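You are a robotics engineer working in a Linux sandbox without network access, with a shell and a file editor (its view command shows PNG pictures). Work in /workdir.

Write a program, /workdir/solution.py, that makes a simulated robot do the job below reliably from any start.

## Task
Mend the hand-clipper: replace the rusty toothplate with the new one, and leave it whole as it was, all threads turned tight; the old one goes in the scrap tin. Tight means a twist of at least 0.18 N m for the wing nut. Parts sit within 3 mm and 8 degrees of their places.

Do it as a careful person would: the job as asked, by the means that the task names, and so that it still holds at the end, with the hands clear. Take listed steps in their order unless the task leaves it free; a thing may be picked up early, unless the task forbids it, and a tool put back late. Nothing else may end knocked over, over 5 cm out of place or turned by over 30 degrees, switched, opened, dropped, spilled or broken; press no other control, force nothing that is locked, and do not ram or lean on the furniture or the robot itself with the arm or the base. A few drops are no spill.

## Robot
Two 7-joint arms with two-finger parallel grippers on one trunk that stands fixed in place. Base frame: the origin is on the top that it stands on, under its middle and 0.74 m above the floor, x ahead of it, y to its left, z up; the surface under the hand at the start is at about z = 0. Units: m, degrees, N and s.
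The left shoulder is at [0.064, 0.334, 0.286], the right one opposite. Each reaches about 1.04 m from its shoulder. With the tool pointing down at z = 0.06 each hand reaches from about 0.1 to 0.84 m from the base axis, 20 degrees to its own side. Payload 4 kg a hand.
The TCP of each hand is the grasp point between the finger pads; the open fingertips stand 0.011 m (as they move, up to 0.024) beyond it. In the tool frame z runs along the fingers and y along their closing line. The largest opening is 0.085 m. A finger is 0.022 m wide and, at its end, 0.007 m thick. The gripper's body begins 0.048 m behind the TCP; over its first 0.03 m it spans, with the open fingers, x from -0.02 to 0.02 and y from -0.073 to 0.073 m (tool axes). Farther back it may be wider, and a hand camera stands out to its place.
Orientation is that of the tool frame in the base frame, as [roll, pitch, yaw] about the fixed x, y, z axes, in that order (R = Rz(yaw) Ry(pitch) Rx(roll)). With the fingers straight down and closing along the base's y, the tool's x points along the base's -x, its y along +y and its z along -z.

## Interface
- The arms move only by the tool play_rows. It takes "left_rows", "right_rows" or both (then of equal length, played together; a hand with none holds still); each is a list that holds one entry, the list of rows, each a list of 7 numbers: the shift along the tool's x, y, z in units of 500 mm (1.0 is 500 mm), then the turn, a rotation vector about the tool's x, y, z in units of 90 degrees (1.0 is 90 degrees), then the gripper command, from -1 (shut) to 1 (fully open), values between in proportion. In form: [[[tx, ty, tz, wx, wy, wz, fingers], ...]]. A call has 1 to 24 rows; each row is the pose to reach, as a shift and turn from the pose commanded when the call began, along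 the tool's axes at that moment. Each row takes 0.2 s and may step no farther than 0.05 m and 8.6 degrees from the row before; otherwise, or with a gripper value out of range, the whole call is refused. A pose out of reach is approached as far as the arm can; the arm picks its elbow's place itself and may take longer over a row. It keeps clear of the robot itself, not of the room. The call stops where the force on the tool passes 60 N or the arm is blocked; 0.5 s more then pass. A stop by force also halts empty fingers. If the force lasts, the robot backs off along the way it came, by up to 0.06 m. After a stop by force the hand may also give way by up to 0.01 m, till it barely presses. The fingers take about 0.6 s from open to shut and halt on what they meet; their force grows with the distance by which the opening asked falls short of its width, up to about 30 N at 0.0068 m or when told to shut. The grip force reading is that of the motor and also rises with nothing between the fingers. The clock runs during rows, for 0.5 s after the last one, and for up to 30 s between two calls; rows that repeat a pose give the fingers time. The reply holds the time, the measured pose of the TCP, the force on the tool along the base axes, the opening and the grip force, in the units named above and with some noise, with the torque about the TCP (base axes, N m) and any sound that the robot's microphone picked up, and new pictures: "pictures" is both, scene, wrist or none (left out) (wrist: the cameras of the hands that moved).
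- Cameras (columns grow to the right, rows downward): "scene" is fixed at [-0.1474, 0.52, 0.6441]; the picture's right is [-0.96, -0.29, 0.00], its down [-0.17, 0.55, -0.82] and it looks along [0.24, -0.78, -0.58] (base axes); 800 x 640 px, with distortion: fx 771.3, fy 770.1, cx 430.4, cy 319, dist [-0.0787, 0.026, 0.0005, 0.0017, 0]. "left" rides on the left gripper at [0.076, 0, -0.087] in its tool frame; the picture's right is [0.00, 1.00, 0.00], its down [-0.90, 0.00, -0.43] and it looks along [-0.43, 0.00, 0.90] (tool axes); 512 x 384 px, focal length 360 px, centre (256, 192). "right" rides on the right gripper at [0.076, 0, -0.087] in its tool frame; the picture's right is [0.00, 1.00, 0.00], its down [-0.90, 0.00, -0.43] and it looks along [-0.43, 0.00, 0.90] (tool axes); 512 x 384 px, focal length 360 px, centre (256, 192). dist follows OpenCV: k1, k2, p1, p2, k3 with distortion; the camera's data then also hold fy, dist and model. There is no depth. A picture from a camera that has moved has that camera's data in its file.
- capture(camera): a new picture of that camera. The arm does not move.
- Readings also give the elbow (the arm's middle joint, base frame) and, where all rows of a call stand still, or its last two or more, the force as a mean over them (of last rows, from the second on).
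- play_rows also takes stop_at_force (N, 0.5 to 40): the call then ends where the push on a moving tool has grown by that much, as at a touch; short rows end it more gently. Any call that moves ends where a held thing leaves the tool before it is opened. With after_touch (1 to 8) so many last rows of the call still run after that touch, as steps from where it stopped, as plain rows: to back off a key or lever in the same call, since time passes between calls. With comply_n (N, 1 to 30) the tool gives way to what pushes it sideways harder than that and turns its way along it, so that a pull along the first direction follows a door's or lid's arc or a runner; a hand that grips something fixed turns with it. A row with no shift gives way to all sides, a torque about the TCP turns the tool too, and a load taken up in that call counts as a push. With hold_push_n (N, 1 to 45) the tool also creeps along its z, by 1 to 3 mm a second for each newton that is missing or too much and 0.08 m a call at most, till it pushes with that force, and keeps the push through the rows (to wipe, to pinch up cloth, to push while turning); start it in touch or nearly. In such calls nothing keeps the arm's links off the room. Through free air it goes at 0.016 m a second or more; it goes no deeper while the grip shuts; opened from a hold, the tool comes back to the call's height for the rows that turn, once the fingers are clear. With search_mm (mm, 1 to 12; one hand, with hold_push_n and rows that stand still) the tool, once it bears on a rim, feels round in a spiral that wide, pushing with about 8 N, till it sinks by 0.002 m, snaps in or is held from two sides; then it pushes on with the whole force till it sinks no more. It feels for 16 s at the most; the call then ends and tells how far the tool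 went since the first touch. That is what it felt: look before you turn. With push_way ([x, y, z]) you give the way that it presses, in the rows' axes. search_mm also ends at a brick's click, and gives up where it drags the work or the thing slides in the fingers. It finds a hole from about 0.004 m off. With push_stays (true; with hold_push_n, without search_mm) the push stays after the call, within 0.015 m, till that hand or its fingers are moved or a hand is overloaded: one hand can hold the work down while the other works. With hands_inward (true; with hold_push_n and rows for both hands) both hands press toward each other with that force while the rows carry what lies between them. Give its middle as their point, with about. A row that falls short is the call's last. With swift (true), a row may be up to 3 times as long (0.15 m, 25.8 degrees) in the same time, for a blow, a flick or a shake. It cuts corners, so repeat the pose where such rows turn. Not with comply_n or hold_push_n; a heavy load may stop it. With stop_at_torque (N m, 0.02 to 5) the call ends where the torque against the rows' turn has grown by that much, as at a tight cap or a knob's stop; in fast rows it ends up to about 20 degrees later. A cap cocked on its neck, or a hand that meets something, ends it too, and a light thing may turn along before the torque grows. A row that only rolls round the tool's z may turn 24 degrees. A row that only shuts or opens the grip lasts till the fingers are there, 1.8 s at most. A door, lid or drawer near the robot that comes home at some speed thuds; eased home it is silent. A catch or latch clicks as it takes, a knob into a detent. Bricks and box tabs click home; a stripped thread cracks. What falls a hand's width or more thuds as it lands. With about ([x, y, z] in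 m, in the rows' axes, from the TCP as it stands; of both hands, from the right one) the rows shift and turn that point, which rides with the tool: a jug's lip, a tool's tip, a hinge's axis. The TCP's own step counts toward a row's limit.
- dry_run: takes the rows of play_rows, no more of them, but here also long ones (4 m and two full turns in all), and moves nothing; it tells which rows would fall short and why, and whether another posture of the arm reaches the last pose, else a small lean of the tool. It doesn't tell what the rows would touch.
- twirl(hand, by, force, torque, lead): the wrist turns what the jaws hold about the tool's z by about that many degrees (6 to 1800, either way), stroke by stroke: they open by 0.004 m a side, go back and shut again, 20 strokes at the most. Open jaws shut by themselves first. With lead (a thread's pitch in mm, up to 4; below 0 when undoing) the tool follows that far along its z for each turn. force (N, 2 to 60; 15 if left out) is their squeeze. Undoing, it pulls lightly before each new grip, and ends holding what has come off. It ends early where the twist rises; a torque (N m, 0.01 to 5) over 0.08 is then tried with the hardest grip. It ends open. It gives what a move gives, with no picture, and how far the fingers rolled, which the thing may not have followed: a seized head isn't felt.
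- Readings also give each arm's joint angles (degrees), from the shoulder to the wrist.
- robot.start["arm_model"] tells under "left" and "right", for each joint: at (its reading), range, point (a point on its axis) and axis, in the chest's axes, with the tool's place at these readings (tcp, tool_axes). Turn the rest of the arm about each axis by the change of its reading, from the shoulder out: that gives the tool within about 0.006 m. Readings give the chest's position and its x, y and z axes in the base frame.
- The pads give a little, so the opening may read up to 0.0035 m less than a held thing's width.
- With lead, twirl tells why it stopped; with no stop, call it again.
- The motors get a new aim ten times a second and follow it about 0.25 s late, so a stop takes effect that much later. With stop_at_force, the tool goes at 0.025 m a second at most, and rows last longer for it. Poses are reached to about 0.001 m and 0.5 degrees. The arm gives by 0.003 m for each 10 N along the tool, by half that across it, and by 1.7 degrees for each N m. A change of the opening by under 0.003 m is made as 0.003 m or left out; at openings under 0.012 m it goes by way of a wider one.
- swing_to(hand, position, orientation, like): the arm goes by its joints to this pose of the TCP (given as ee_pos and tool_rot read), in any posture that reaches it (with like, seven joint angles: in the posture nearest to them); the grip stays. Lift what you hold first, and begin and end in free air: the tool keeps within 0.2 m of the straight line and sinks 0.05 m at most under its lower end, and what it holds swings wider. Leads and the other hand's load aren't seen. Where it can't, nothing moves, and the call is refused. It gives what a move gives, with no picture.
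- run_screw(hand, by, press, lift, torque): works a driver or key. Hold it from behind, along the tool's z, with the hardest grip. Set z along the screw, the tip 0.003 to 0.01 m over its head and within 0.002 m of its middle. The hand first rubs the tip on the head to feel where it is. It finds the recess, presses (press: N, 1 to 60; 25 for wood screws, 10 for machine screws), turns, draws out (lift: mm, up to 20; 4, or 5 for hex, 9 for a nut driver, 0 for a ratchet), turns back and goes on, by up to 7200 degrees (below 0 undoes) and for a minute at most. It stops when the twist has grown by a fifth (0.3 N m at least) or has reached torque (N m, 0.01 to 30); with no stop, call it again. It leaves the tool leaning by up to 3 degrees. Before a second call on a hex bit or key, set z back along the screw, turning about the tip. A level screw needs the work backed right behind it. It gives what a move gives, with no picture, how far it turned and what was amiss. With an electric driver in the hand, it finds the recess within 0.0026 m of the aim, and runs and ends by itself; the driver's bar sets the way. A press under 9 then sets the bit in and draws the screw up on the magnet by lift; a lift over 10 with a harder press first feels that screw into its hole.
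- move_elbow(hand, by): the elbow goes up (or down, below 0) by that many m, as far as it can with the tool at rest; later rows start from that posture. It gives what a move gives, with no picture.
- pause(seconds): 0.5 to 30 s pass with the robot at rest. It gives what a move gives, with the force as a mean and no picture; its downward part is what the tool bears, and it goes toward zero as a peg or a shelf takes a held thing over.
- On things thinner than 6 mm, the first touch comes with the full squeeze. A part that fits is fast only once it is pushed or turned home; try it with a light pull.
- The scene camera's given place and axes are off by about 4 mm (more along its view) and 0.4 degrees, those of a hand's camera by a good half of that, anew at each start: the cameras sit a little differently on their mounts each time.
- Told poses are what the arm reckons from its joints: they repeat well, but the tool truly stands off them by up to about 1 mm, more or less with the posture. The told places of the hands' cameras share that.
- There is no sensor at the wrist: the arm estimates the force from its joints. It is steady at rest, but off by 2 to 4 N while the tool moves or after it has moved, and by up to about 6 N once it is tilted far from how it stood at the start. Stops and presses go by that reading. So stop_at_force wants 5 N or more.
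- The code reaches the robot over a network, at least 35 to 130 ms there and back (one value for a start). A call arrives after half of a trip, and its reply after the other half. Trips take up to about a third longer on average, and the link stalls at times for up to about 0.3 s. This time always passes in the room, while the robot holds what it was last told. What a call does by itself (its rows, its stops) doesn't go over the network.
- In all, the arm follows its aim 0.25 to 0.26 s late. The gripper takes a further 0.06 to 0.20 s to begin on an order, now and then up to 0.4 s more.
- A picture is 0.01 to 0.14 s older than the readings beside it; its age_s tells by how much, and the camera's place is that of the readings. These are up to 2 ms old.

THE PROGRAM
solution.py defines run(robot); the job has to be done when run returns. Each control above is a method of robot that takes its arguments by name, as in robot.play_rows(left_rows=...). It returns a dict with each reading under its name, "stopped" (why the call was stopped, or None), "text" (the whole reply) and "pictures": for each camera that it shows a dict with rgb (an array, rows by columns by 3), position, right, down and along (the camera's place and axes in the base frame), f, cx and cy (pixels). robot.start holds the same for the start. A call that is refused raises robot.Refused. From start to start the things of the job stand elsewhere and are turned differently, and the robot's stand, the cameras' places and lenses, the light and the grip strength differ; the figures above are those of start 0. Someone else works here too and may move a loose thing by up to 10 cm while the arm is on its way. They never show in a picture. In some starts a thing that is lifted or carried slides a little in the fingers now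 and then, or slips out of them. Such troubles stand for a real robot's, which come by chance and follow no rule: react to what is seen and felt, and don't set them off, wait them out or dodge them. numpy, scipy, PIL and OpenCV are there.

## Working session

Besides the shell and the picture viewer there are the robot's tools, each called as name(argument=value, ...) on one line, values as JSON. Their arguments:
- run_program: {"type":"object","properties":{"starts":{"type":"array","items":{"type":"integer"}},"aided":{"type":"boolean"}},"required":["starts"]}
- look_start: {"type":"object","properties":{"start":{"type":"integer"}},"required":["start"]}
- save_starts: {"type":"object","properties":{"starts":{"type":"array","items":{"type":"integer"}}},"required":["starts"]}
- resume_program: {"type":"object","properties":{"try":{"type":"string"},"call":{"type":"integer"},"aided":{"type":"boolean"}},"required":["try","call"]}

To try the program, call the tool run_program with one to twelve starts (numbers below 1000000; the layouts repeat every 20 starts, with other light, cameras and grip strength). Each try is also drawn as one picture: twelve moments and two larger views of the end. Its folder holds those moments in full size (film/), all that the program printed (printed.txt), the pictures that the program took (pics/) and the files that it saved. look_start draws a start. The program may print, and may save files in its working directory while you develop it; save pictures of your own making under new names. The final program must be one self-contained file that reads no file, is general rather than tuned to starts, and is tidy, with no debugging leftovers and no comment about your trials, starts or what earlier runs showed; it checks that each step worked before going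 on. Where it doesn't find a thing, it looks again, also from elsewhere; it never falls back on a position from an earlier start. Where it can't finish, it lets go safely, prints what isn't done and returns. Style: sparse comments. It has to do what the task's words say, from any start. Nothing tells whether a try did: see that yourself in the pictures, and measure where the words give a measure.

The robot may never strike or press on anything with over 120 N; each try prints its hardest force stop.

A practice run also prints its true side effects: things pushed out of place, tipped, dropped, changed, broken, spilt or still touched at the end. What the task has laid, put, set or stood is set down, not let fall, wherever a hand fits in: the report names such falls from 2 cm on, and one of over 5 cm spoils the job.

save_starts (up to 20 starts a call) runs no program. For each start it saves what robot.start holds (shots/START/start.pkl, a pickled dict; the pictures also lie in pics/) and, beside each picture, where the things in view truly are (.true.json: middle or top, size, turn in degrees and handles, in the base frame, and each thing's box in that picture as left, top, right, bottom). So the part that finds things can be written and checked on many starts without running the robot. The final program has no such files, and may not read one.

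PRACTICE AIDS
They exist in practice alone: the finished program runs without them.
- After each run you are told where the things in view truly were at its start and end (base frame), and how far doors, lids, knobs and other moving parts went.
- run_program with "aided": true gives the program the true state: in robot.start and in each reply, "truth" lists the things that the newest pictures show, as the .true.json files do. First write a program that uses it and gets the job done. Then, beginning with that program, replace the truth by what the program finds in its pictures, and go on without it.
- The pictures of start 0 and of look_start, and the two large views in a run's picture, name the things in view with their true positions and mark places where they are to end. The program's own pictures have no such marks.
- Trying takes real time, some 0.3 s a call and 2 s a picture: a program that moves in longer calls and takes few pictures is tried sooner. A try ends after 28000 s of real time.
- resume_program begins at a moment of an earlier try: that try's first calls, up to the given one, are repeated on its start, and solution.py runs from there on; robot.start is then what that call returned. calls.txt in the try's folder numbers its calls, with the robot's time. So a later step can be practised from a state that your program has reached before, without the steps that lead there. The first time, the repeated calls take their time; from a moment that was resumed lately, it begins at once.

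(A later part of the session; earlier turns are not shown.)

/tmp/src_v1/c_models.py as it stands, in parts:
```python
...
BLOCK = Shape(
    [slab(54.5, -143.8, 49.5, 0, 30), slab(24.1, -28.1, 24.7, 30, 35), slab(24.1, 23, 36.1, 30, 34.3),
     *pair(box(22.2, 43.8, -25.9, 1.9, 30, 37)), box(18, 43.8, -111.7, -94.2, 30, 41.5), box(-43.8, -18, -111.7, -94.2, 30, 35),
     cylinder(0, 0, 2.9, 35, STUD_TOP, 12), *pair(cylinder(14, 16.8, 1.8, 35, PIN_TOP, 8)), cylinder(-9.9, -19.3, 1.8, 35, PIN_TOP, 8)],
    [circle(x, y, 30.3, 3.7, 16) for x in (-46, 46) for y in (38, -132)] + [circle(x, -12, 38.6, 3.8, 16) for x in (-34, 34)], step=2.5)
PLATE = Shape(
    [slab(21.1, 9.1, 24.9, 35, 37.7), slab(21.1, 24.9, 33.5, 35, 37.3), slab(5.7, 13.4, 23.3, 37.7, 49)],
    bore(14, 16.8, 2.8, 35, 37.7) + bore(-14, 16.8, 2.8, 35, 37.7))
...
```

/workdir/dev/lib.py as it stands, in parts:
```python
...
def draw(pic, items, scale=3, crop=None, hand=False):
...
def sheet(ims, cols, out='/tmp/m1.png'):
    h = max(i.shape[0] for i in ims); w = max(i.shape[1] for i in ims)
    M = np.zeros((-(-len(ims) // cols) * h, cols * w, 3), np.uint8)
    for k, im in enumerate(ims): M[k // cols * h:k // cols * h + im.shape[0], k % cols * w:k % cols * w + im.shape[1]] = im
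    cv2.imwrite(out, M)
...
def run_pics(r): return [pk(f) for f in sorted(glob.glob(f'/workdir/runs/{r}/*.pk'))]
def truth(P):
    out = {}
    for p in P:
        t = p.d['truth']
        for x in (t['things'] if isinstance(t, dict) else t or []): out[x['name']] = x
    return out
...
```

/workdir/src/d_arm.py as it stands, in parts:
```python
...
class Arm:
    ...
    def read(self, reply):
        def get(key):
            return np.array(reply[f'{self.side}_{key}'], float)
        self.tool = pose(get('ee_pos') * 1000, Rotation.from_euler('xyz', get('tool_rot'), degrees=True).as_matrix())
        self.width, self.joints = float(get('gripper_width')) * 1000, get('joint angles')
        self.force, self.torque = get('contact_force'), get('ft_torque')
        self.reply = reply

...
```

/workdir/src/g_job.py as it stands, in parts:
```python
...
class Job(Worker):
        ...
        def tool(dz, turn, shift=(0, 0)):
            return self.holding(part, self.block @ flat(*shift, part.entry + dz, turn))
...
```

run_program(starts=[22,30,39,29,23], aided=true)

```text
start 22: the program ran to its end; ended at 770 s after 475 calls; force stops 0; side effects: none; picture: runs/021_start22/film.png
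truly, at the start (base frame, m): new toothplate middle [0.06, 0.218, 0.007], turned 164.0 degrees; thumb handle middle [0.122, -0.129, 0.044], turned 0.0 degrees; finger lever middle [0.153, -0.124, 0.047], turned 0.0 degrees; head cover middle [0.14, -0.066, 0.051], turned 0.0 degrees; brass washer middle [0.14, -0.065, 0.066], turned 0.0 degrees; wing nut middle [0.14, -0.065, 0.079], turned 0.0 degrees; rusty toothplate middle [0.14, -0.043, 0.042], turned 0.0 degrees; scrap tin top [0.189, 0.138, 0.004], turned -82.0 degrees; clipper leaflet middle [0.308, -0.239, 0.133], turned -91.0 degrees; scrap tin middle [0.189, 0.138, 0.012], turned -82.0 degrees
truly, at the end (base frame, m): new toothplate middle [0.139, -0.044, 0.042], turned 0.0 degrees; thumb handle middle [0.122, -0.129, 0.044], turned 0.0 degrees; finger lever middle [0.153, -0.123, 0.047], turned 0.0 degrees; head cover middle [0.14, -0.067, 0.051], turned 0.0 degrees; brass washer middle [0.14, -0.066, 0.065], turned -29.0 degrees; wing nut middle [0.14, -0.065, 0.079], turned -62.0 degrees; rusty toothplate middle [0.188, 0.139, 0.011], turned -1.0 degrees; scrap tin top [0.189, 0.138, 0.004], turned -82.0 degrees; clipper leaflet middle [0.294, -0.257, 0.133], turned -89.0 degrees; scrap tin middle [0.189, 0.138, 0.012], turned -82.0 degrees; brass thumb nut middle [-0.04, -0.365, 0.007], turned -89.0 degrees
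The clipper is mended.
steps 30

start 30: the program ran to its end; ended at 686 s after 471 calls; force stops 0; side effects: none; picture: runs/021_start30/film.png
truly, at the start (base frame, m): new toothplate middle [0.049, 0.158, 0.007], turned -25.0 degrees; thumb handle middle [0.122, -0.079, 0.044], turned 0.0 degrees; finger lever middle [0.153, -0.074, 0.047], turned 0.0 degrees; head cover middle [0.14, -0.016, 0.051], turned 0.0 degrees; brass washer middle [0.14, -0.015, 0.066], turned 0.0 degrees; wing nut middle [0.14, -0.015, 0.079], turned 0.0 degrees; rusty toothplate middle [0.14, 0.007, 0.042], turned 0.0 degrees; scrap tin top [0.198, 0.152, 0.004], turned -37.0 degrees; clipper leaflet middle [0.445, -0.133, 0.133], turned -93.0 degrees; scrap tin middle [0.198, 0.152, 0.012], turned -37.0 degrees
truly, at the end (base frame, m): new toothplate middle [0.14, 0.007, 0.042], turned 0.0 degrees; thumb handle middle [0.122, -0.08, 0.044], turned 0.0 degrees; finger lever middle [0.152, -0.074, 0.047], turned -1.0 degrees; head cover middle [0.139, -0.017, 0.051], turned 0.0 degrees; brass washer middle [0.14, -0.015, 0.065], turned 8.0 degrees; wing nut middle [0.14, -0.015, 0.079], turned -59.0 degrees; rusty toothplate middle [0.198, 0.151, 0.011], turned -1.0 degrees; scrap tin top [0.198, 0.152, 0.004], turned -37.0 degrees; scrap tin middle [0.198, 0.152, 0.012], turned -37.0 degrees; clipper leaflet middle [0.445, -0.133, 0.133], turned -93.0 degrees; brass thumb nut middle [-0.04, -0.315, 0.007], turned -89.0 degrees
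pick up the new toothplate: the new toothplate is not where it was
The clipper is mended.
steps 32

start 39: the program ran to its end; ended at 623 s after 430 calls; force stops 0; side effects: hc cover is still touched; picture: runs/021_start39/film.png
truly, at the start (base frame, m): new toothplate middle [0.129, -0.015, 0.007], turned 58.0 degrees; thumb handle middle [0.122, -0.179, 0.044], turned 0.0 degrees; finger lever middle [0.153, -0.174, 0.047], turned 0.0 degrees; head cover middle [0.14, -0.116, 0.051], turned 0.0 degrees; brass washer middle [0.14, -0.115, 0.066], turned 0.0 degrees; wing nut middle [0.14, -0.115, 0.079], turned 0.0 degrees; scrap tin top [0.129, 0.155, 0.004], turned -56.0 degrees; clipper leaflet middle [0.386, -0.095, 0.133], turned -104.0 degrees
truly, at the end (base frame, m): new toothplate middle [0.141, -0.094, 0.042], turned 0.0 degrees; thumb handle middle [0.122, -0.179, 0.045], turned 0.0 degrees; finger lever middle [0.152, -0.173, 0.048], turned 0.0 degrees; coil spring middle [0.139, -0.136, 0.053], turned 0.0 degrees; head cover middle [0.14, -0.114, 0.11], turned 0.0 degrees; brass washer middle [0.236, -0.056, 0.004], turned 60.0 degrees; wing nut middle [0.201, -0.008, 0.01], turned 159.0 degrees; rusty toothplate middle [0.128, 0.157, 0.011], turned 21.0 degrees; scrap tin top [0.129, 0.155, 0.004], turned -56.0 degrees; clipper leaflet middle [0.386, -0.095, 0.133], turned -104.0 degrees; scrap tin middle [0.129, 0.155, 0.012], turned -56.0 degrees; brass thumb nut middle [-0.04, -0.415, 0.007], turned -89.0 degrees
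   SLIP at [136.9  -7.9  62.1] t 444.3
lay the new toothplate aside: it slipped out of the fingers
put on the head cover: the head cover does not go home
put on the head cover: the head cover does not go home
stopped at 33

start 29: the program ran to its end; ended at 1670 s after 1439 calls; force stops 0; side effects: none; picture: runs/021_start29/film.png
truly, at the start (base frame, m): new toothplate middle [0.072, -0.059, 0.007], turned 75.0 degrees; thumb handle middle [0.284, -0.111, 0.044], turned 45.0 degrees; finger lever middle [0.302, -0.085, 0.047], turned 45.0 degrees; head cover middle [0.252, -0.054, 0.051], turned 45.0 degrees; brass washer middle [0.251, -0.053, 0.066], turned 45.0 degrees; wing nut middle [0.251, -0.053, 0.079], turned 45.0 degrees; rusty toothplate middle [0.236, -0.038, 0.042], turned 45.0 degrees; scrap tin top [0.221, 0.072, 0.004], turned -10.0 degrees; clipper leaflet middle [0.462, 0.129, 0.133], turned -42.0 degrees; scrap tin middle [0.221, 0.072, 0.012], turned -10.0 degrees; brass thumb nut middle [0.336, -0.392, 0.007], turned -44.0 degrees
truly, at the end (base frame, m): new toothplate middle [0.236, -0.038, 0.042], turned 45.0 degrees; thumb handle middle [0.285, -0.111, 0.044], turned 46.0 degrees; finger lever middle [0.303, -0.086, 0.047], turned 45.0 degrees; head cover middle [0.253, -0.054, 0.051], turned 45.0 degrees; brass washer middle [0.252, -0.053, 0.065], turned 31.0 degrees; wing nut middle [0.251, -0.053, 0.079], turned -54.0 degrees; rusty toothplate middle [0.222, 0.073, 0.011], turned 65.0 degrees; scrap tin top [0.221, 0.072, 0.004], turned -10.0 degrees; scrap tin middle [0.221, 0.072, 0.012], turned -10.0 degrees; clipper leaflet middle [0.462, 0.129, 0.133], turned -42.0 degrees; brass thumb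 nut middle [0.336, -0.392, 0.007], turned -44.0 degrees
The clipper is mended.
steps 132

start 23: the program ran to its end; ended at 703 s after 457 calls; force stops 0; side effects: none; picture: runs/021_start23/film.png
truly, at the start (base frame, m): new toothplate middle [0.363, -0.113, 0.007], turned -128.0 degrees; thumb handle middle [0.272, -0.279, 0.044], turned 0.0 degrees; finger lever middle [0.303, -0.274, 0.047], turned 0.0 degrees; head cover middle [0.29, -0.216, 0.051], turned 0.0 degrees; brass washer middle [0.29, -0.215, 0.066], turned 0.0 degrees; wing nut middle [0.29, -0.215, 0.079], turned 0.0 degrees; rusty toothplate middle [0.29, -0.193, 0.042], turned 0.0 degrees; scrap tin top [0.279, 0.019, 0.004], turned 121.0 degrees; clipper leaflet middle [0.591, -0.24, 0.133], turned -94.0 degrees; scrap tin middle [0.279, 0.019, 0.012], turned 121.0 degrees
truly, at the end (base frame, m): new toothplate middle [0.29, -0.194, 0.042], turned 1.0 degrees; thumb handle middle [0.272, -0.28, 0.044], turned 1.0 degrees; finger lever middle [0.303, -0.274, 0.047], turned 0.0 degrees; head cover middle [0.29, -0.217, 0.051], turned 0.0 degrees; brass washer middle [0.29, -0.216, 0.065], turned 16.0 degrees; wing nut middle [0.29, -0.215, 0.079], turned -87.0 degrees; rusty toothplate middle [0.279, 0.018, 0.011], turned 0.0 degrees; scrap tin top [0.279, 0.019, 0.004], turned 121.0 degrees; clipper leaflet middle [0.591, -0.24, 0.133], turned -94.0 degrees; scrap tin middle [0.279, 0.019, 0.012], turned 121.0 degrees; brass thumb nut middle [0.11, -0.515, 0.007], turned -89.0 degrees
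pick up the washer: the washer is not where it was
The clipper is mended.
steps 30
```

```bash
cd /workdir; cat > dev/lg.sh <<'E'
#!/bin/bash
# lg.sh run [from step] [to step]
awk -v a=${2:-0} -v b=${3:-999} '/^[0-9]/{s=$1} s>=a && s<=b' /workdir/runs/$1/log.txt | grep -v "comes_off.*False" | cut -c1-${W:-180}
E
chmod +x dev/lg.sh; dev/lg.sh 021_start39 13; echo; grep "^[0-9]" runs/021_start29/log.txt | cut -c1-60 | sed -n '10,30p;120,135p'
```

```text
13 pick up the new toothplate | call 206 t 368 cpu 36
   t374 spot #37 new toothplate (146.8 -25.1 -35.0 y58.2 t0.0) w85.2 True  score 0.66
   t384 pick #38 new toothplate (147.1 -25.1 -23.0 y58.4 t0.3) w12.1 None  score 0.66
14 lay the new toothplate aside | call 219 t 384 cpu 36
   t385 parking #38 new toothplate (146.9 -24.7 -23.3 y58.4 t0.1) w12.1 (149.3 -8.6 -35.0 y88.4 t0.0)  
      regard #39 new toothplate still 0.69 slid 0.69 d [-0.25  0.02  0.37] [-0.11  0.23 -0.  ]  true-est [ 0.2 -1.   0.9] tilt 0
      play {'stop_at_force': 5} touch at [135.7  -7.4  31.4] goal [136.07  -8.33  26.47] F [-1.  -0.8  1.3] tq [ 0.3  -0.16 -0.09] q7 -49.4 []
   t393 set_down #39 new toothplate (149.3 -8.6 -35.0 y88.4 t0.0) w24.0 None  
   t393 spot #40 new toothplate (150.0 -7.2 -35.0 y88.0 t0.0) w24.0 True  score 0.67
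15 pick up the new toothplate | call 228 t 393 cpu 36
   t395 spot #41 new toothplate (149.8 -7.4 -35.0 y88.2 t0.0) w85.2 True  score 0.60
   t406 pick #42 new toothplate (149.9 -7.2 -23.0 y90.4 t0.2) w12.1 None  score 0.60
16 lay the new toothplate aside | call 240 t 406 cpu 37
   t406 parking #42 new toothplate (149.6 -7.0 -23.3 y90.4 t0.2) w12.1 (149.3 -7.9 -35.0 y90.4 t0.0)  
      regard #43 new toothplate still 0.59 slid 0.59 d [ 0.19  0.01 -0.24] [ 0.04  0.24 -0.04]  true-est [-0.1 -0.6  0.4] tilt 0
      play {'stop_at_force': 5} touch at [137.3  -8.1  31.9] goal [136.73  -7.93  26.9 ] F [1.  0.2 2.1] tq [0.02 0.06 0.05] q7 -49.3 []
   t414 set_down #43 new toothplate (149.3 -7.9 -35.0 y90.4 t0.0) w24.0 None  
   t414 spot #44 new toothplate (149.9 -8.3 -35.0 y88.0 t0.0) w24.0 True  score 0.64
17 pick up the new toothplate | call 249 t 414 cpu 37
   t416 spot #45 new toothplate (149.8 -8.3 -35.0 y87.9 t0.0) w85.2 True  score 0.62
   t422 pick #46 new toothplate (149.4 -8.3 -22.5 y88.0 t0.2) w12.1 None  score 0.62
18 lay the new toothplate aside | call 257 t 422 cpu 37
   t423 parking #46 new toothplate (149.2 -8.1 -22.7 y87.9 t0.1) w12.1 (149.3 -8.8 -35.0 y87.9 t0.0)  
      regard #47 new toothplate still 0.68 slid 0.69 d [ 0.12  0.   -0.14] [-0.01 -0.6   0.  ]  true-est [ 0.5 -0.8  0.3] tilt 0
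      play {'stop_at_force': 5} touch at [137.1  -8.5  31.2] goal [136.64  -8.19  26.2 ] F [2.2 1.4 2. ] tq [-0.17  0.23  0.  ] q7 -49.4 []
   t431 set_down #47 new toothplate (149.3 -8.8 -35.0 y87.9 t0.0) w24.0 None  
   t431 spot #48 new toothplate (150.4 -9.0 -35.0 y87.9 t0.0) w24.0 True  score 0.63
19 pick up the new toothplate | call 266 t 431 cpu 38
   t433 spot #49 new toothplate (150.5 -8.8 -35.0 y87.7 t0.0) w85.2 True  score 0.63
   t442 pick #50 new toothplate (150.2 -8.1 -23.1 y88.6 t0.2) w12.1 None  score 0.63
20 lay the new toothplate aside | call 277 t 442 cpu 38
   t443 parking #50 new toothplate (150.0 -8.0 -23.3 y88.6 t0.2) w12.1 (149.3 -8.5 -35.0 y88.6 t0.0)  
   TROUBLE Slipped('it slipped out of the fingers') call 280 at (136.9 -7.9 62.1 y178.9 t167.9) olution.py", line 521, in play
      play {'stop_at_force': 20} None at [137.4  -8.1 122.3] goal [136.9  -7.9 122.1] F [-0.8  0.4  1.4] tq [ 0.05 -0.17 -0.13] q7 -54.4 []
   truth [('new toothplate', [0.144, -0.008, 0.007], 75.0, 0, [0.0, 0.015])]
21 find the new toothplate | call 283 t 448 cpu 38
   t451 search #52 new toothplate (164.3 -13.7 -35.0 y74.6 t0.0) w84.8 True  
   t451 recover #52 new toothplate (164.3 -13.7 -35.0 y74.6 t0.0) w84.8 None  
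22 pick up the new toothplate | call 286 t 451 cpu 39
   t455 spot #53 new toothplate (164.0 -13.5 -35.0 y74.6 t0.0) w84.8 True  score 0.60
   t461 pick #54 new toothplate (163.5 -13.8 -22.6 y75.1 t0.2) w12.1 None  score 0.60
23 put on the new toothplate | call 294 t 461 cpu 39
      block 0.75 [0.22 0.03] 0.00
      regard #55 new toothplate still 0.59 slid 0.60 d [-0.06 -0.    0.23] [ 0.08 -0.29 -0.02]  true-est [-0.5 -1.6  0.3] tilt 0
      block 0.73 [-0.12 -0.01] 0.02
      regard #56 new toothplate still 0.54 slid 0.55 d [-0.04 -0.    0.14] [ 0.05 -0.35 -0.05]  true-est [ 0.3 -1.4  0.1] tilt 0
      play {'stop_at_force': 5} None at [140.3 -96.6  65.1] goal [140.25 -96.41  65.04] F [-0.4  1.1  2.7] tq [-0.13 -0.08 -0.16] q7 -4.9 []
      play {'stop_at_force': 5} touch at [140.4 -96.6  65.1] goal [140.25 -96.41  63.04] F [-0.5  1.1  3.4] tq [-0.11 -0.1  -0.16] q7 -4.9 []
   t475 spot #57 new toothplate (140.6 -114.2 -0.0 y-0.2 t0.0) w84.8 True  score 0.60
24 pick up the thumb handle | call 308 t 475 cpu 40
   t486 spot #58 thumb handle (363.6 308.8 -35.0 y-0.6 t0.0) w84.8 True  score 0.69
   t494 pick #59 thumb handle (363.0 308.0 -22.2 y-0.5 t0.1) w9.5 None  score 0.69
25 put on the thumb handle | call 320 t 494 cpu 40
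      block 0.81 [-0.32 -0.18] -0.04
      regard #60 thumb handle still 0.51 slid 0.59 d [-0.01 -0.27  0.48] [0.18 0.45 0.44]  true-est [-0.5  0.5  0.1] tilt 0
      block 0.79 [-0.04  0.12] 0.01
      regard #61 thumb handle still 0.52 slid 0.52 d [-0.02 -0.24  1.84] [0.2  2.4  0.26]  true-est [-0.4  0.1  0.3] tilt 0
      play {'stop_at_force': 5} None at [ 126.2 -161.    96.7] goal [ 125.87 -160.61   96.89] F [ 1.1  0.6 -0.1] tq [-0.03  0.25 -0.01] q7 -141.0 []
      play {'stop_at_force': 8} None at [ 125.7 -160.5   64.2] goal [ 125.87 -160.61   63.89] F [1.  2.2 1.1] tq [-0.28  0.2  -0.06] q7 -139.6 []
      play {'stop_at_force': 5} touch at [ 125.7 -160.8   62.3] goal [ 125.87 -160.61   58.89] F [0.9 1.7 0.9] tq [-0.18  0.15  0.06] q7 -139.3 []
   t516 spot #62 thumb handle (139.7 -115.1 -0.0 y-0.0 t0.0) w84.8 True  score 0.61
26 pick up the finger lever | call 338 t 516 cpu 41
   t520 spot #63 finger lever (260.5 219.4 -41.5 y0.1 t0.0) w84.8 True  score 0.65
   t530 pick #64 finger lever (260.7 218.6 -29.6 y0.1 t0.1) w9.5 None  score 0.65
27 put on the finger lever | call 349 t 530 cpu 41
      block 0.82 [-0.33 -0.46] -0.05
      regard #65 finger lever still 0.64 slid 0.64 d [-0.17 -0.02  0.26] [-0.04 -0.23 -0.08]  true-est [-0.7  0.5 -0.7] tilt 0
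      block 0.80 [0.42 0.32] 0.12
      regard #66 finger lever still 0.63 slid 0.64 d [-0.18 -0.01  0.41] [-0.12 -0.16 -0.1 ]  true-est [ 0.2  1.1 -0.4] tilt 0
      play {'stop_at_force': 5} None at [ 156.8 -162.4   96.4] goal [ 157.   -162.01   96.99] F [-0.8  1.9 -0.3] tq [-0.28 -0.17  0.01] q7 -164.9 []
      play {'stop_at_force': 8} None at [ 156.7 -162.5   70.8] goal [ 157.   -162.01   70.49] F [0.5 0.7 0.9] tq [-0.09 -0.02 -0.1 ] q7 -163.7 []
      play {'stop_at_force': 5} touch at [ 156.8 -162.4   69.3] goal [ 157.   -162.01   65.49] F [0.3 0.3 0.5] tq [-0.03  0.   -0.09] q7 -163.7 []
   t550 spot #67 finger lever (139.4 -114.8 -0.0 y-0.1 t0.0) w85.2 True  score 0.59
28 pick up the head cover | call 367 t 550 cpu 42
   t553 spot #68 head cover (223.8 65.2 -40.0 y0.1 t0.0) w85.2 True  score 0.75
   t562 pick #69 head cover (223.6 64.3 -27.9 y0.0 t0.2) w42.8 None  score 0.75
29 put on the head cover | call 377 t 562 cpu 42
      block 0.69 [-0.23  0.06] -0.04
      regard #70 head cover still 0.77 slid 0.77 d [-0.03 -0.01  0.01] [-0.04 -0.14  0.1 ]  true-est [ 0.2 -0.1  0.3] tilt 0
      block 0.66 [0.1  0.14] -0.02
      regard #71 head cover still 0.77 slid 0.78 d [-0.01 -0.   -0.04] [-0.06 -0.14  0.1 ]  true-est [-0.  -0.5 -0.3] tilt 0
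      play {'stop_at_force': 11} None at [ 139.7 -113.7   87.2] goal [ 139.91 -113.51   85.79] F [ 0.2 -2.9  0.1] tq [-0.21 -0.12 -0.05] q7 -151.0 []
      play {'stop_at_force': 8} None at [ 139.7 -113.6   76.6] goal [ 139.91 -113.51   75.49] F [-0.8 -2.6  0.7] tq [-0.14 -0.15 -0.09] q7 -150.4 []
      play {'stop_at_force': 5} touch at [ 139.9 -113.7   75.6] goal [ 139.91 -113.51   70.49] F [-0.6 -0.2  1.1] tq [-0.04 -0.14 -0.1 ] q7 -150.3 []
   TROUBLE Trouble('the head cover does not go home') call 392 at (139.9 -113.7 75.6 y151.5 t179.4) tion.py", line 1168, in put_on
      play {'stop_at_force': 20} None at [ 140.3 -112.4  135.5] goal [ 139.91 -113.51  135.  ] F [0.7 0.7 0.2] tq [-0.01  0.08 -0.13] q7 -153.3 []
30 lay the head cover aside | call 393 t 580 cpu 42
   t582 parking #71 head cover (139.9 -113.8 62.8 y-0.4 t0.5) w42.8 (224.0 65.5 -40.0 y-0.4 t0.0)  
      regard #72 head cover still 0.78 slid 0.78 d [-0.    0.01 -0.02] [-0.04 -0.06  0.02]  true-est [ 0.2  0.2 -0.3] tilt 0
      play {'stop_at_force': 5} touch at [224.9  66.9  32.6] goal [224.11  66.28  27.49] F [0.3 0.8 0.9] tq [-0.05 -0.07 -0.09] q7 -133.6 []
   t590 set_down #72 head cover (224.0 65.5 -40.0 y-0.4 t0.0) w57.1 None  
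   t590 spot #73 head cover (224.7 67.1 -40.0 y-0.8 t0.0) w57.1 True  score 0.71
31 pick up the head cover | call 402 t 590 cpu 43
   t592 spot #74 head cover (224.6 67.0 -40.0 y-0.9 t0.0) w85.2 True  score 0.76
   t603 pick #75 head cover (225.3 65.9 -28.5 y-0.4 t0.2) w43.2 None  score 0.76
32 put on the head cover | call 414 t 603 cpu 43
      block 0.68 [-0.02  0.02] -0.01
      regard #76 head cover still 0.13 slid 0.66 d [ 0.27 -0.01  3.68] [ 0.01 -0.44  0.28] SLID true-est [0.6 0.1 0.4] tilt 1
      block 0.67 [ 0.04 -0.02] 0.04
      regard #77 head cover still 0.68 slid 0.68 d [ 0.02 -0.02 -0.01] [0.04 0.03 0.06]  true-est [-0.2 -0.   0.7] tilt 1
      play {'stop_at_force': 11} None at [ 139.9 -114.9   90.9] goal [ 139.85 -114.24   89.38] F [-0.6 -3.8  1.7] tq [ 0.08 -0.16 -0.07] q7 -161.1 []
      play {'stop_at_force': 8} None at [ 139.9 -115.    79.9] goal [ 139.85 -114.24   79.08] F [ 0.3 -2.   2.2] tq [-0.09 -0.09 -0.03] q7 -160.9 []
      play {'stop_at_force': 5} touch at [ 140.  -114.9   79.2] goal [ 139.85 -114.24   74.08] F [ 0.7 -2.1  1.6] tq [-0.05 -0.07 -0.06] q7 -160.9 []
   TROUBLE Trouble('the head cover does not go home') call 429 at (140.0 -114.9 79.2 y-71.2 t179.4) tion.py", line 1168, in put_on
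      play {'stop_at_force': 20} None at [ 140.1 -113.4  135.1] goal [ 139.85 -114.24  135.  ] F [1.1 1.3 0.1] tq [-0.12  0.14 -0.23] q7 -162.0 []

9 take off the thumb handle | call 164 t 296 cpu 23
10 lay the thumb handle aside | call 177 t 313 cpu 23
11 take off the rusty toothplate | call 187 t 323 cpu 24
12 put the rusty toothplate in the tin | call 200 t 337 cpu 
13 pick up the new toothplate | call 212 t 350 cpu 27
14 lay the new toothplate aside | call 222 t 364 cpu 27
15 pick up the new toothplate | call 232 t 374 cpu 27
16 lay the new toothplate aside | call 240 t 383 cpu 28
17 pick up the new toothplate | call 249 t 391 cpu 28
18 lay the new toothplate aside | call 261 t 404 cpu 28
19 pick up the new toothplate | call 270 t 412 cpu 29
20 lay the new toothplate aside | call 278 t 420 cpu 29
21 pick up the new toothplate | call 287 t 428 cpu 29
22 lay the new toothplate aside | call 299 t 441 cpu 30
23 pick up the new toothplate | call 308 t 449 cpu 30
24 lay the new toothplate aside | call 317 t 458 cpu 30
25 pick up the new toothplate | call 326 t 466 cpu 31
26 lay the new toothplate aside | call 335 t 476 cpu 31
27 pick up the new toothplate | call 344 t 484 cpu 31
28 lay the new toothplate aside | call 352 t 493 cpu 31
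29 pick up the new toothplate | call 361 t 501 cpu 32
119 pick up the thumb handle | call 1221 t 1349 cpu 63
120 put on the thumb handle | call 1236 t 1369 cpu 63
121 pick up the finger lever | call 1253 t 1388 cpu 64
122 put on the finger lever | call 1266 t 1403 cpu 64
123 pick up the head cover | call 1284 t 1423 cpu 65
124 put on the head cover | call 1296 t 1436 cpu 65
125 pick up the washer | call 1315 t 1453 cpu 65
126 put on the washer | call 1327 t 1472 cpu 66
127 pick up the wing nut | call 1345 t 1490 cpu 66
128 put on the wing nut | call 1354 t 1500 cpu 66
129 tighten the wing nut | call 1370 t 1517 cpu 66
130 look the work over | call 1433 t 1664 cpu 67
131 None | call 1438 t 1669 cpu 69
```

```bash
cd /workdir; dev/lg.sh 021_start22 | grep -v "block 0\|parking\|set_down\|pick #" | cut -c1-150
```

```text
0 find the things | call 0 t 0 cpu 0
   t34 find_tin #7  w85.3 True  
   t65 find_tin #11  w85.3 True  
   t65 search #11 new toothplate (65.2 238.3 -35.0 y163.8 t0.0) w85.3 True  
   block (140.0 -65.4 -0.0 y-0.0 t0.0) mount [-0.34  2.36  1.22] [-0.06  0.04  0.08]
1 unscrew the wing nut | call 34 t 65 cpu 25
   t78 spot #12 wing nut (140.0 -65.3 0.6 y-1.0 t0.0) w85.3 True  score 0.59
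   t208 comes_off #12  w13.2 True dz 0.10 
2 lay the wing nut aside | call 87 t 209 cpu 26
      regard #14 wing nut still 0.10 slid 0.20 d [-0.22 -0.    4.16] [ 0.02 -0.12 -0.  ]  true-est [ 1.7  0.1 -3.3] tilt 0
      play {'stop_at_force': 5} touch at [212.4  40.1  30.2] goal [212.    40.    22.13] F [-2.8  0.2  1.3] tq [-0.07 -0.44  0.09] q7 -38.7 []
   t218 spot #15 wing nut (212.3 40.2 -70.0 y-20.6 t0.0) w45.1 True  score 0.59
3 take off the washer | call 96 t 218 cpu 26
   t222 spot #16 washer (139.5 -64.6 -0.0 y-0.2 t0.0) w85.3 True  score 0.63
4 lay the washer aside | call 109 t 232 cpu 26
      regard #18 washer still 0.61 slid 0.63 d [-0.32 -0.    0.41] [-0.03  0.56  0.  ]  true-est [ 0.9  0.  -0.1] tilt 0
      play {'stop_at_force': 5} touch at [139.2  28.1  26.6] goal [138.71  28.35  21.19] F [ 0.6 -0.3  3.1] tq [ 0.13 -0.05 -0.01] q7 -51.3 []
   t241 spot #19 washer (139.4 28.0 -62.0 y17.1 t0.0) w33.6 True  score 0.71
5 take off the head cover | call 119 t 241 cpu 26
   t246 spot #20 head cover (140.3 -65.3 -0.0 y-0.1 t0.0) w85.3 True  score 0.75
6 lay the head cover aside | call 132 t 257 cpu 26
      regard #22 head cover still 0.62 slid 0.64 d [-0.25 -0.01  0.37] [-0.   -0.14 -0.05]  true-est [ 0.4 -0.2 -0.4] tilt 1
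      play {'stop_at_force': 5} touch at [295.9  79.1  32.2] goal [296.16  78.4   26.67] F [-0.5  0.6  0.7] tq [ 0.07 -0.04  0.1 ] q7 43.5 []
   t268 spot #23 head cover (295.8 79.6 -40.0 y-0.3 t0.0) w57.1 True  score 0.64
7 take off the finger lever | call 142 t 268 cpu 27
   t278 spot #24 finger lever (140.2 -65.4 -0.0 y-0.1 t0.0) w85.3 True  score 0.57
8 lay the finger lever aside | call 154 t 286 cpu 27
      regard #26 finger lever still 0.37 slid 0.65 d [-0.25 -0.15  3.96] [0.1  1.09 0.46] SLID true-est [-0.5  0.2 -0.8] tilt 1
      play {'stop_at_force': 5} touch at [433.3  13.5  30.4] goal [432.52  15.33  25.28] F [-0.7  1.3  2. ] tq [-0.11 -0.23  0.15] q7 -111.6 []
   t309 spot #27 finger lever (415.8 60.7 -41.5 y-0.6 t0.0) w19.9 True  score 0.64
9 take off the thumb handle | call 165 t 309 cpu 28
   t319 spot #28 thumb handle (140.1 -65.4 -0.0 y-0.4 t0.0) w85.3 True  score 0.61
10 lay the thumb handle aside | call 177 t 327 cpu 29
      regard #30 thumb handle still 0.60 slid 0.61 d [-0.02  0.17  0.27] [ 0.09  0.02 -0.19]  true-est [-0.   1.6  0.5] tilt 0
      play {'stop_at_force': 5} touch at [ 479.3 -157.6   25.7] goal [ 479.19 -158.05   20.97] F [-1.6  0.8  3.3] tq [-0.13 -0.33  0.11] q7 -114.1 []
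   t343 spot #31 thumb handle (493.4 -111.0 -35.0 y-0.3 t0.0) w19.9 True  score 0.69
11 take off the rusty toothplate | call 188 t 343 cpu 30
   t355 spot #32 rusty toothplate (139.8 -64.3 -0.0 y-0.7 t0.0) w60.1 True  score 0.48
12 put the rusty toothplate in the tin | call 199 t 361 cpu 30
   t366 find_tin #34  w12.0 True  
      regard #35 rusty toothplate still 0.46 slid 0.54 d [-0.33 -0.05 -0.64] [ 0.51  1.32 -0.16]  true-est [0.3 0.1 1.2] tilt 12
      play {'stop_at_force': 5} touch at [188.3 131.8  35.7] goal [188.53 131.63  31.2 ] F [-2.9  0.4  3. ] tq [-0.01 -0.48 -0.02] q7 2.5 []
   t376 find_tin #36  w85.3 True  
   t376 check_tin #36  w85.3 None  
13 pick up the new toothplate | call 211 t 376 cpu 33
   t380 spot #37 new toothplate (65.8 238.4 -35.0 y164.3 t0.0) w85.3 True  score 0.64
14 lay the new toothplate aside | call 223 t 390 cpu 33
      regard #39 new toothplate still 0.61 slid 0.63 d [-0.21 -0.04  0.43] [ 0.09  0.2  -0.01]  true-est [-0.6 -0.   0.8] tilt 0
      play {'stop_at_force': 5} touch at [282.3 201.1  32.2] goal [282.45 202.03  27.38] F [-3.8 -0.3  1.5] tq [-0.03 -0.41 -0.09] q7 -14.0 []
   t404 spot #40 new toothplate (289.8 228.1 -35.0 y164.1 t0.0) w23.9 True  score 0.60
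15 pick up the new toothplate | call 233 t 404 cpu 34
   t408 spot #41 new toothplate (289.8 228.3 -35.0 y164.4 t0.0) w84.8 True  score 0.64
16 put on the new toothplate | call 241 t 414 cpu 34
      regard #43 new toothplate still 0.59 slid 0.61 d [-0.03  0.02 -0.16] [-0.02  0.52 -0.04]  true-est [-0.4  0.6 -0.3] tilt 0
      regard #44 new toothplate still 0.56 slid 0.59 d [-0.06 -0.09 -0.06] [ 0.14  1.31 -0.07]  true-est [0.4 1.  0.2] tilt 0
      play {'stop_at_force': 5} None at [139.7 -48.1  65.6] goal [140.05 -48.    65.4 ] F [-3.1  0.  -0.3] tq [ 0.15 -0.57 -0.02] q7 -153.1 []
      play {'stop_at_force': 5} touch at [139.6 -48.3  65.5] goal [140.05 -48.    63.4 ] F [-2.   0.7  0.8] tq [ 0.05 -0.38 -0.01] q7 -153.1 []
   t437 spot #45 new toothplate (139.2 -66.4 -0.0 y0.2 t0.0) w85.3 True  score 0.60
17 pick up the thumb handle | call 260 t 437 cpu 35
   t444 spot #46 thumb handle (493.5 -110.5 -35.0 y-0.3 t0.0) w85.3 True  score 0.69
18 put on the thumb handle | call 275 t 455 cpu 36
      regard #48 thumb handle still 0.49 slid 0.49 d [ 0.05  0.02 -0.08] [-0.05 -0.46  0.12]  true-est [0.1 1.2 0.4] tilt 0
      regard #49 thumb handle still 0.47 slid 0.49 d [ 0.02 -0.17  0.37] [0.06 0.23 0.4 ]  true-est [-0.3  0.8 -0.3] tilt 1
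      play {'stop_at_force': 5} None at [ 125.9 -112.5   96.3] goal [ 125.45 -112.82   96.76] F [0.  0.6 0.3] tq [-0.01 -0.14  0.07] q7 -151.4 []
      play {'stop_at_force': 8} None at [ 125.8 -112.3   63.1] goal [ 125.45 -112.82   63.76] F [-2.   0.1  0.5] tq [ 0.03 -0.38  0.03] q7 -150.9 []
      play {'stop_at_force': 5} touch at [ 126.1 -112.5   60.6] goal [ 125.45 -112.82   58.76] F [-1.8  1.5  1.5] tq [-0.07 -0.27  0.12] q7 -151.0 []
   t481 spot #50 thumb handle (139.8 -65.2 -0.0 y-0.1 t0.0) w85.3 True  score 0.61
19 pick up the finger lever | call 295 t 481 cpu 36
   t492 spot #51 finger lever (415.8 60.7 -41.5 y-0.5 t0.0) w85.3 True  score 0.65
20 put on the finger lever | call 310 t 502 cpu 37
      regard #53 finger lever still 0.33 slid 0.62 d [-0.2   0.21  4.3 ] [-0.39  0.88 -0.18] SLID true-est [ 0.2  1.3 -0.1] tilt 1
      regard #54 finger lever still 0.61 slid 0.62 d [-0.02  0.05  0.17] [-0.06  0.22 -0.06]  true-est [-0.5  1.   0.3] tilt 0
      play {'stop_at_force': 5} None at [ 157.8 -113.   102.1] goal [ 157.96 -113.13  101.69] F [-1.8 -0.4  1.1] tq [ 0.22 -0.28  0.14] q7 -161.4 []
      play {'stop_at_force': 8} None at [ 158.5 -112.4   75.9] goal [ 157.96 -113.13   75.19] F [-1.2  1.5 -0.8] tq [-0.13 -0.27  0.22] q7 -159.6 []
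      play {'stop_at_force': 5} None at [ 158.1 -112.4   72. ] goal [ 157.96 -113.13   70.19] F [-1.   1.5  2.1] tq [-0.16 -0.29  0.23] q7 -159.3 []
   t525 spot #55 finger lever (140.0 -64.7 -0.0 y0.3 t0.0) w85.3 True  score 0.57
21 pick up the head cover | call 329 t 525 cpu 38
   t532 spot #56 head cover (295.8 78.9 -40.0 y-0.2 t0.0) w85.3 True  score 0.74
22 put on the head cover | call 342 t 540 cpu 38
      regard #58 head cover still 0.72 slid 0.73 d [-0.05 -0.03  0.04] [-0.05 -0.27  0.16]  true-est [ 0.1  0.8 -0. ] tilt 0
      regard #59 head cover still 0.73 slid 0.74 d [-0.   -0.02 -0.  ] [-0.02 -0.2   0.12]  true-est [-0.1  1.3 -0.5] tilt 0
      play {'stop_at_force': 11} None at [140.  -66.3  85.4] goal [139.7  -65.72  85.88] F [-1.8 -0.5  0.9] tq [ 0.2  -0.3   0.11] q7 -161.1 []
      play {'stop_at_force': 8} None at [140.3 -66.4  76.2] goal [139.7  -65.72  75.58] F [-1.8  1.3  0.9] tq [-0.1  -0.31  0.  ] q7 -160.8 []
      play {'stop_at_force': 5} touch at [139.9 -66.3  72.4] goal [139.7  -65.72  70.58] F [-1.9  0.8  3.2] tq [ 0.11 -0.38  0.13] q7 -160.7 []
   t560 spot #60 head cover (139.7 -65.8 -0.0 y-0.2 t0.0) w85.3 True  score 0.70
23 pick up the washer | call 361 t 560 cpu 39
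   t564 spot #61 washer (139.9 27.2 -62.0 y28.9 t0.0) w34.4 True  score 0.79
24 put on the washer | call 376 t 575 cpu 39
      regard #63 washer still 0.74 slid 0.75 d [-0.3  -0.    0.42] [ 0.02  0.31 -0.  ]  true-est [0.7 1.  0.5] tilt 1
      regard #64 washer still 0.69 slid 0.73 d [-0.5  -0.01  0.86] [0.04 0.89 0.  ]  true-est [0.6 0.8 0.6] tilt 1
      play {'stop_at_force': 11} None at [140.  -65.9  96. ] goal [140.03 -65.2   96.63] F [-2.1  0.5  2.8] tq [ 0.04 -0.41 -0.08] q7 -133.6 []
      play {'stop_at_force': 8} None at [139.8 -66.1  90.2] goal [140.03 -65.2   90.63] F [-0.3 -1.1  1.3] tq [ 0.29 -0.22 -0.03] q7 -133.5 []
      play {'stop_at_force': 5} touch at [140.1 -65.8  87.3] goal [140.03 -65.2   85.63] F [-1.4 -0.8  2.4] tq [ 0.23 -0.23  0.01] q7 -133.4 []
   t593 spot #65 washer (139.5 -66.1 0.0 y-1.3 t0.0) w85.3 True  score 0.66
25 pick up the wing nut | call 394 t 593 cpu 39
   t603 spot #66 wing nut (213.0 39.3 -70.0 y-21.1 t0.0) w85.3 True  score 0.61
26 put on the wing nut | call 405 t 610 cpu 39
      regard #68 wing nut still 0.18 slid 0.21 d [0.23 0.12 7.48] [ 0.02 -0.39  0.09]  true-est [0.4 0.2 1.5] tilt 0
      regard #69 wing nut still 0.24 slid 0.25 d [-0.19  0.03  0.36] [ 0.15  0.16 -0.02]  true-est [ 0.9 -0.2  0.6] tilt 0
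      play {'stop_at_force': 5} touch at [139.6 -65.  102.3] goal [139.29 -65.12  98.52] F [-1.2  0.2  1.8] tq [ 0.08 -0.27 -0.05] q7 -63.7 []
27 tighten the wing nut | call 422 t 634 cpu 40
   t638 spot #70 wing nut (139.9 -65.2 6.4 y20.3 t0.0) w85.3 True  score 0.53
      twist 0.03 h 20 z 103.5 w 14.1
      play {'stop_at_torque': 0.45} None at [139.9 -65.1 103.4] goal [139.86 -65.23 103.43] F [0.  0.2 1.9] tq [ 0.13 -0.18  0.16] q7 86.6 []
      play {'stop_at_torque': 0.45} None at [141.5 -65.3 102.9] goal [139.86 -65.23 102.93] F [0.9 3.8 0.2] tq [-0.28 -0.67 -0.01] q7 80.8 []
      play {'stop_at_torque': 0.45} None at [140.7 -65.  102.7] goal [139.86 -65.23 102.43] F [-0.4  1.   1.5] tq [ 0.19 -0.72 -0.03] q7 79.3 []
      play {'stop_at_torque': 0.45} None at [141.2 -65.1 102.1] goal [139.86 -65.23 101.93] F [1.6 4.5 0.4] tq [-0.24 -0.34  0.07] q7 111.9 []
      play {'stop_at_torque': 0.45} None at [141.1 -65.2 101.7] goal [139.86 -65.23 101.43] F [1.2 0.9 0.4] tq [-0.02 -0.39  0.09] q7 80.7 []
      play {'stop_at_torque': 0.45} None at [140.  -65.  100.9] goal [139.86 -65.23 100.93] F [-0.7  1.6  0. ] tq [-0.12 -0.31 -0.04] q7 108.9 []
      play {'stop_at_torque': 0.45} None at [141.  -65.1 100.8] goal [139.86 -65.23 100.43] F [-0.9  1.7 -0.5] tq [-0.04 -0.85  0.13] q7 80.4 []
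      play {'stop_at_torque': 0.45} None at [140.9 -65.   99.5] goal [139.86 -65.23  99.93] F [ 2.4  1.4 -0.3] tq [ 0.05 -0.18  0.16] q7 110.5 []
      play {'stop_at_torque': 0.45} None at [141.2 -65.1  99.6] goal [139.86 -65.23  99.43] F [0.1 1.1 0.8] tq [ 0.24 -0.57  0.09] q7 83.5 []
      play {'stop_at_torque': 0.45} None at [141.1 -65.   99. ] goal [139.86 -65.23  98.93] F [2.5 3.1 0.3] tq [-0.02 -0.26  0.08] q7 111.8 []
      play {'stop_at_torque': 0.45} None at [141.  -64.9  98.6] goal [139.86 -65.23  98.43] F [ 1.4  0.3 -0.8] tq [ 0.09 -0.32  0.06] q7 82.1 []
      play {'stop_at_torque': 0.45} None at [141.7 -65.   98.3] goal [139.86 -65.23  97.93] F [0.3 3.4 2.4] tq [-0.11 -0.5   0.07] q7 111.3 []
      play {'stop_at_torque': 0.45} touch at [139.8 -64.1  97.7] goal [139.86 -65.23  97.43] F [-2.9  1.3  0. ] tq [ 0.07 -0.41  0.01] q7 -5.2 []
      twist 0.44 h 107 z 97.7 w 13.2
      twist 0.62 h 95 z 97.7 w 13.7
28 look the work over | call 469 t 762 cpu 40
   t764 find_tin #71  w85.3 True  
   t764 check_tin #71  w85.3 None  
   t768 spot #72 wing nut (139.8 -65.3 0.2 y117.5 t0.0) w85.3 True  score 0.63
29 None | call 474 t 768 cpu 42
```

View /workdir/runs/021_start22/film.png

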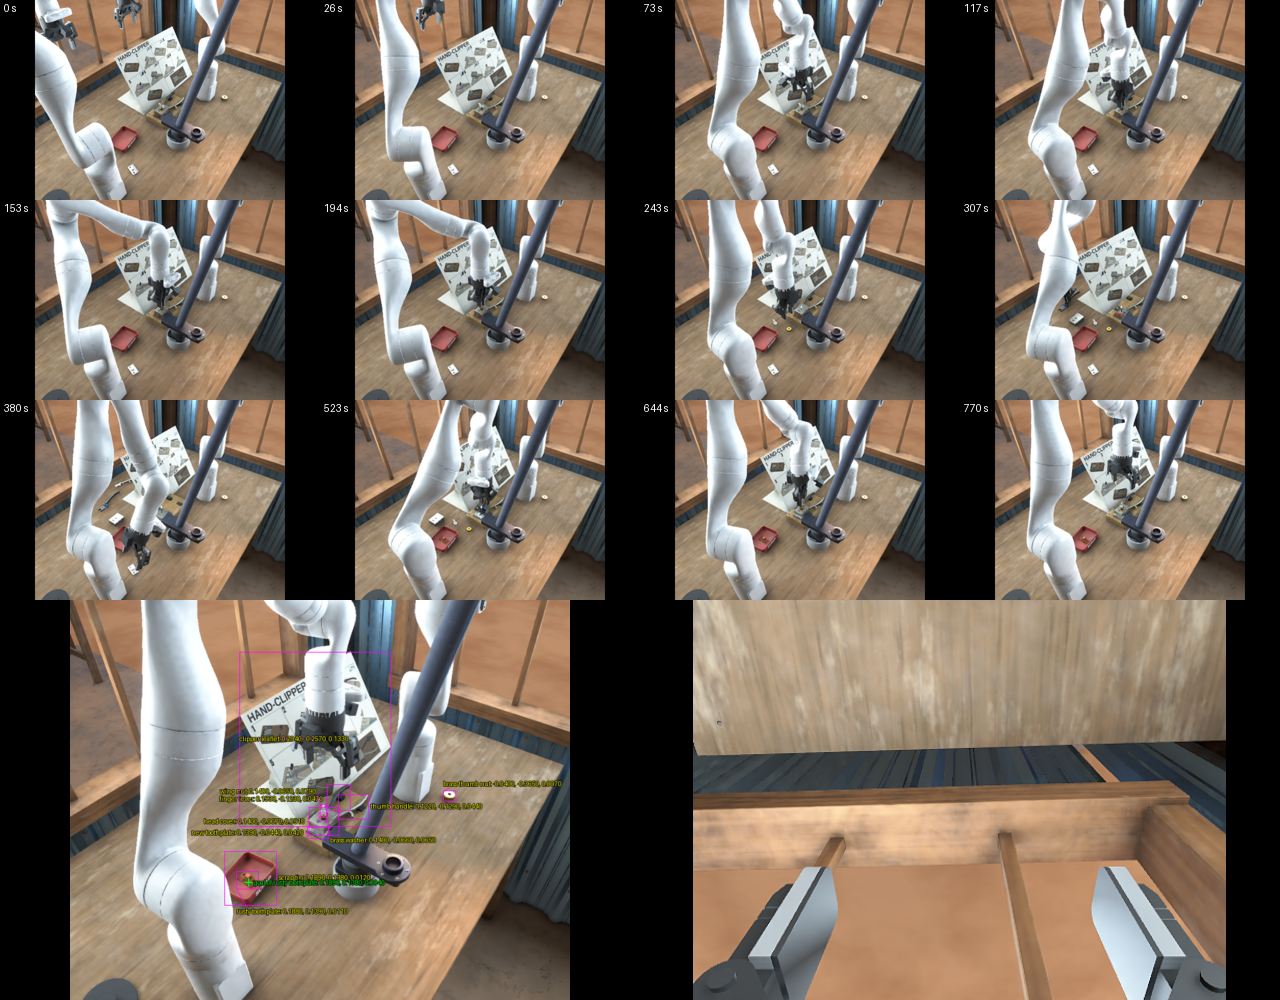

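```bash
cd /workdir; python - <<'E'
exec(open('/workdir/dev/lib.py').read())
P=run_pics('021_start22'); last=None
for p in P:
    t=truth([p]).get('clipper leaflet')
    if t and t['centre']!=last: print(p.name,p.d['t'],t['centre'],t['yaw'],p.tool[:3,3]); last=t['centre']
    elif t: prev=p.name
print([p.name[12:16] for p in P if 'clipper leaflet' in truth([p])])
P=run_pics('021_start39'); ims=[]
for i in (53,54,56,57,60,62,67,70):
    p=P[i-1]; st=p.d['state']; B=st['block']; T=st['parts']['new toothplate'][0]
    if i==53: T=P[53].d['state']['parts']['new toothplate'][0]
    if i==57: T=P[57].d['state']['parts']['new toothplate'][0]
    ims.append(draw(p,[(PLATE,T),(BLOCK,B)],scale=2.4,crop=(160,160)))
    t=truth([p]); print(i,[(n,t[n]['centre'],t[n]['tilt'],t[n]['foot_top_z']) for n in t if n in('new toothplate','thumb handle','finger lever','coil spring')])
sheet(ims,4)
E
```

```text
021_start22/001_tour-survey 11.6 [0.308, -0.239, 0.133] -91.0 [380.14  -0.17 399.74]
021_start22/028_reach_for-pick 318.8 [0.294, -0.257, 0.133] -89.0 [ 125.74 -112.75  104.44]
['001_', '004_', '005_', '006_', '007_', '008_', '009_', '010_', '011_', '012_', '013_', '014_', '015_', '016_', '017_', '018_', '019_', '020_', '021_', '022_', '023_', '024_', '025_', '026_', '027_', '028_', '029_', '030_', '031_', '032_', '033_', '034_', '035_', '036_', '043_', '044_', '045_', '046_', '047_', '048_', '049_', '050_', '051_', '052_', '053_', '054_', '055_', '056_', '057_', '058_', '059_', '060_', '061_', '062_', '063_', '064_', '065_', '066_', '067_', '068_', '069_', '070_', '071_', '072_']
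53 [('new toothplate', [0.144, -0.008, 0.007], 0, [0.0, 0.015]), ('thumb handle', [0.345, 0.244, 0.008], 0, [0.0, 0.017]), ('finger lever', [0.274, 0.16, 0.005], 0, [0.0, 0.01])]
54 [('new toothplate', [0.144, -0.008, 0.007], 0, [0.0, 0.015]), ('thumb handle', [0.345, 0.244, 0.008], 0, [0.0, 0.017]), ('finger lever', [0.274, 0.16, 0.005], 0, [0.0, 0.01])]
56 [('new toothplate', [0.141, -0.094, 0.051], 0, [0.044, 0.059]), ('thumb handle', [0.345, 0.244, 0.008], 0, [0.0, 0.017]), ('finger lever', [0.274, 0.16, 0.005], 0, [0.0, 0.01])]
57 [('new toothplate', [0.141, -0.094, 0.042], 0, [0.035, 0.05]), ('thumb handle', [0.345, 0.244, 0.008], 0, [0.0, 0.017]), ('finger lever', [0.274, 0.16, 0.005], 0, [0.0, 0.01])]
60 [('new toothplate', [0.141, -0.094, 0.042], 0, [0.035, 0.05]), ('thumb handle', [0.125, -0.179, 0.102], 0, [0.094, 0.111]), ('finger lever', [0.274, 0.16, 0.005], 0, [0.0, 0.01])]
62 [('new toothplate', [0.141, -0.094, 0.042], 0, [0.035, 0.05]), ('thumb handle', [0.122, -0.179, 0.045], 2, [0.034, 0.055]), ('finger lever', [0.274, 0.16, 0.005], 0, [0.0, 0.01])]
67 [('new toothplate', [0.141, -0.094, 0.042], 0, [0.035, 0.05]), ('thumb handle', [0.122, -0.179, 0.045], 2, [0.034, 0.055]), ('finger lever', [0.152, -0.173, 0.048], 2, [0.041, 0.056]), ('coil spring', [0.139, -0.136, 0.053], 32, [0.045, 0.061])]
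70 [('new toothplate', [0.141, -0.094, 0.042], 0, [0.035, 0.05]), ('thumb handle', [0.122, -0.179, 0.045], 2, [0.034, 0.055]), ('finger lever', [0.152, -0.173, 0.048], 2, [0.041, 0.056])]
```

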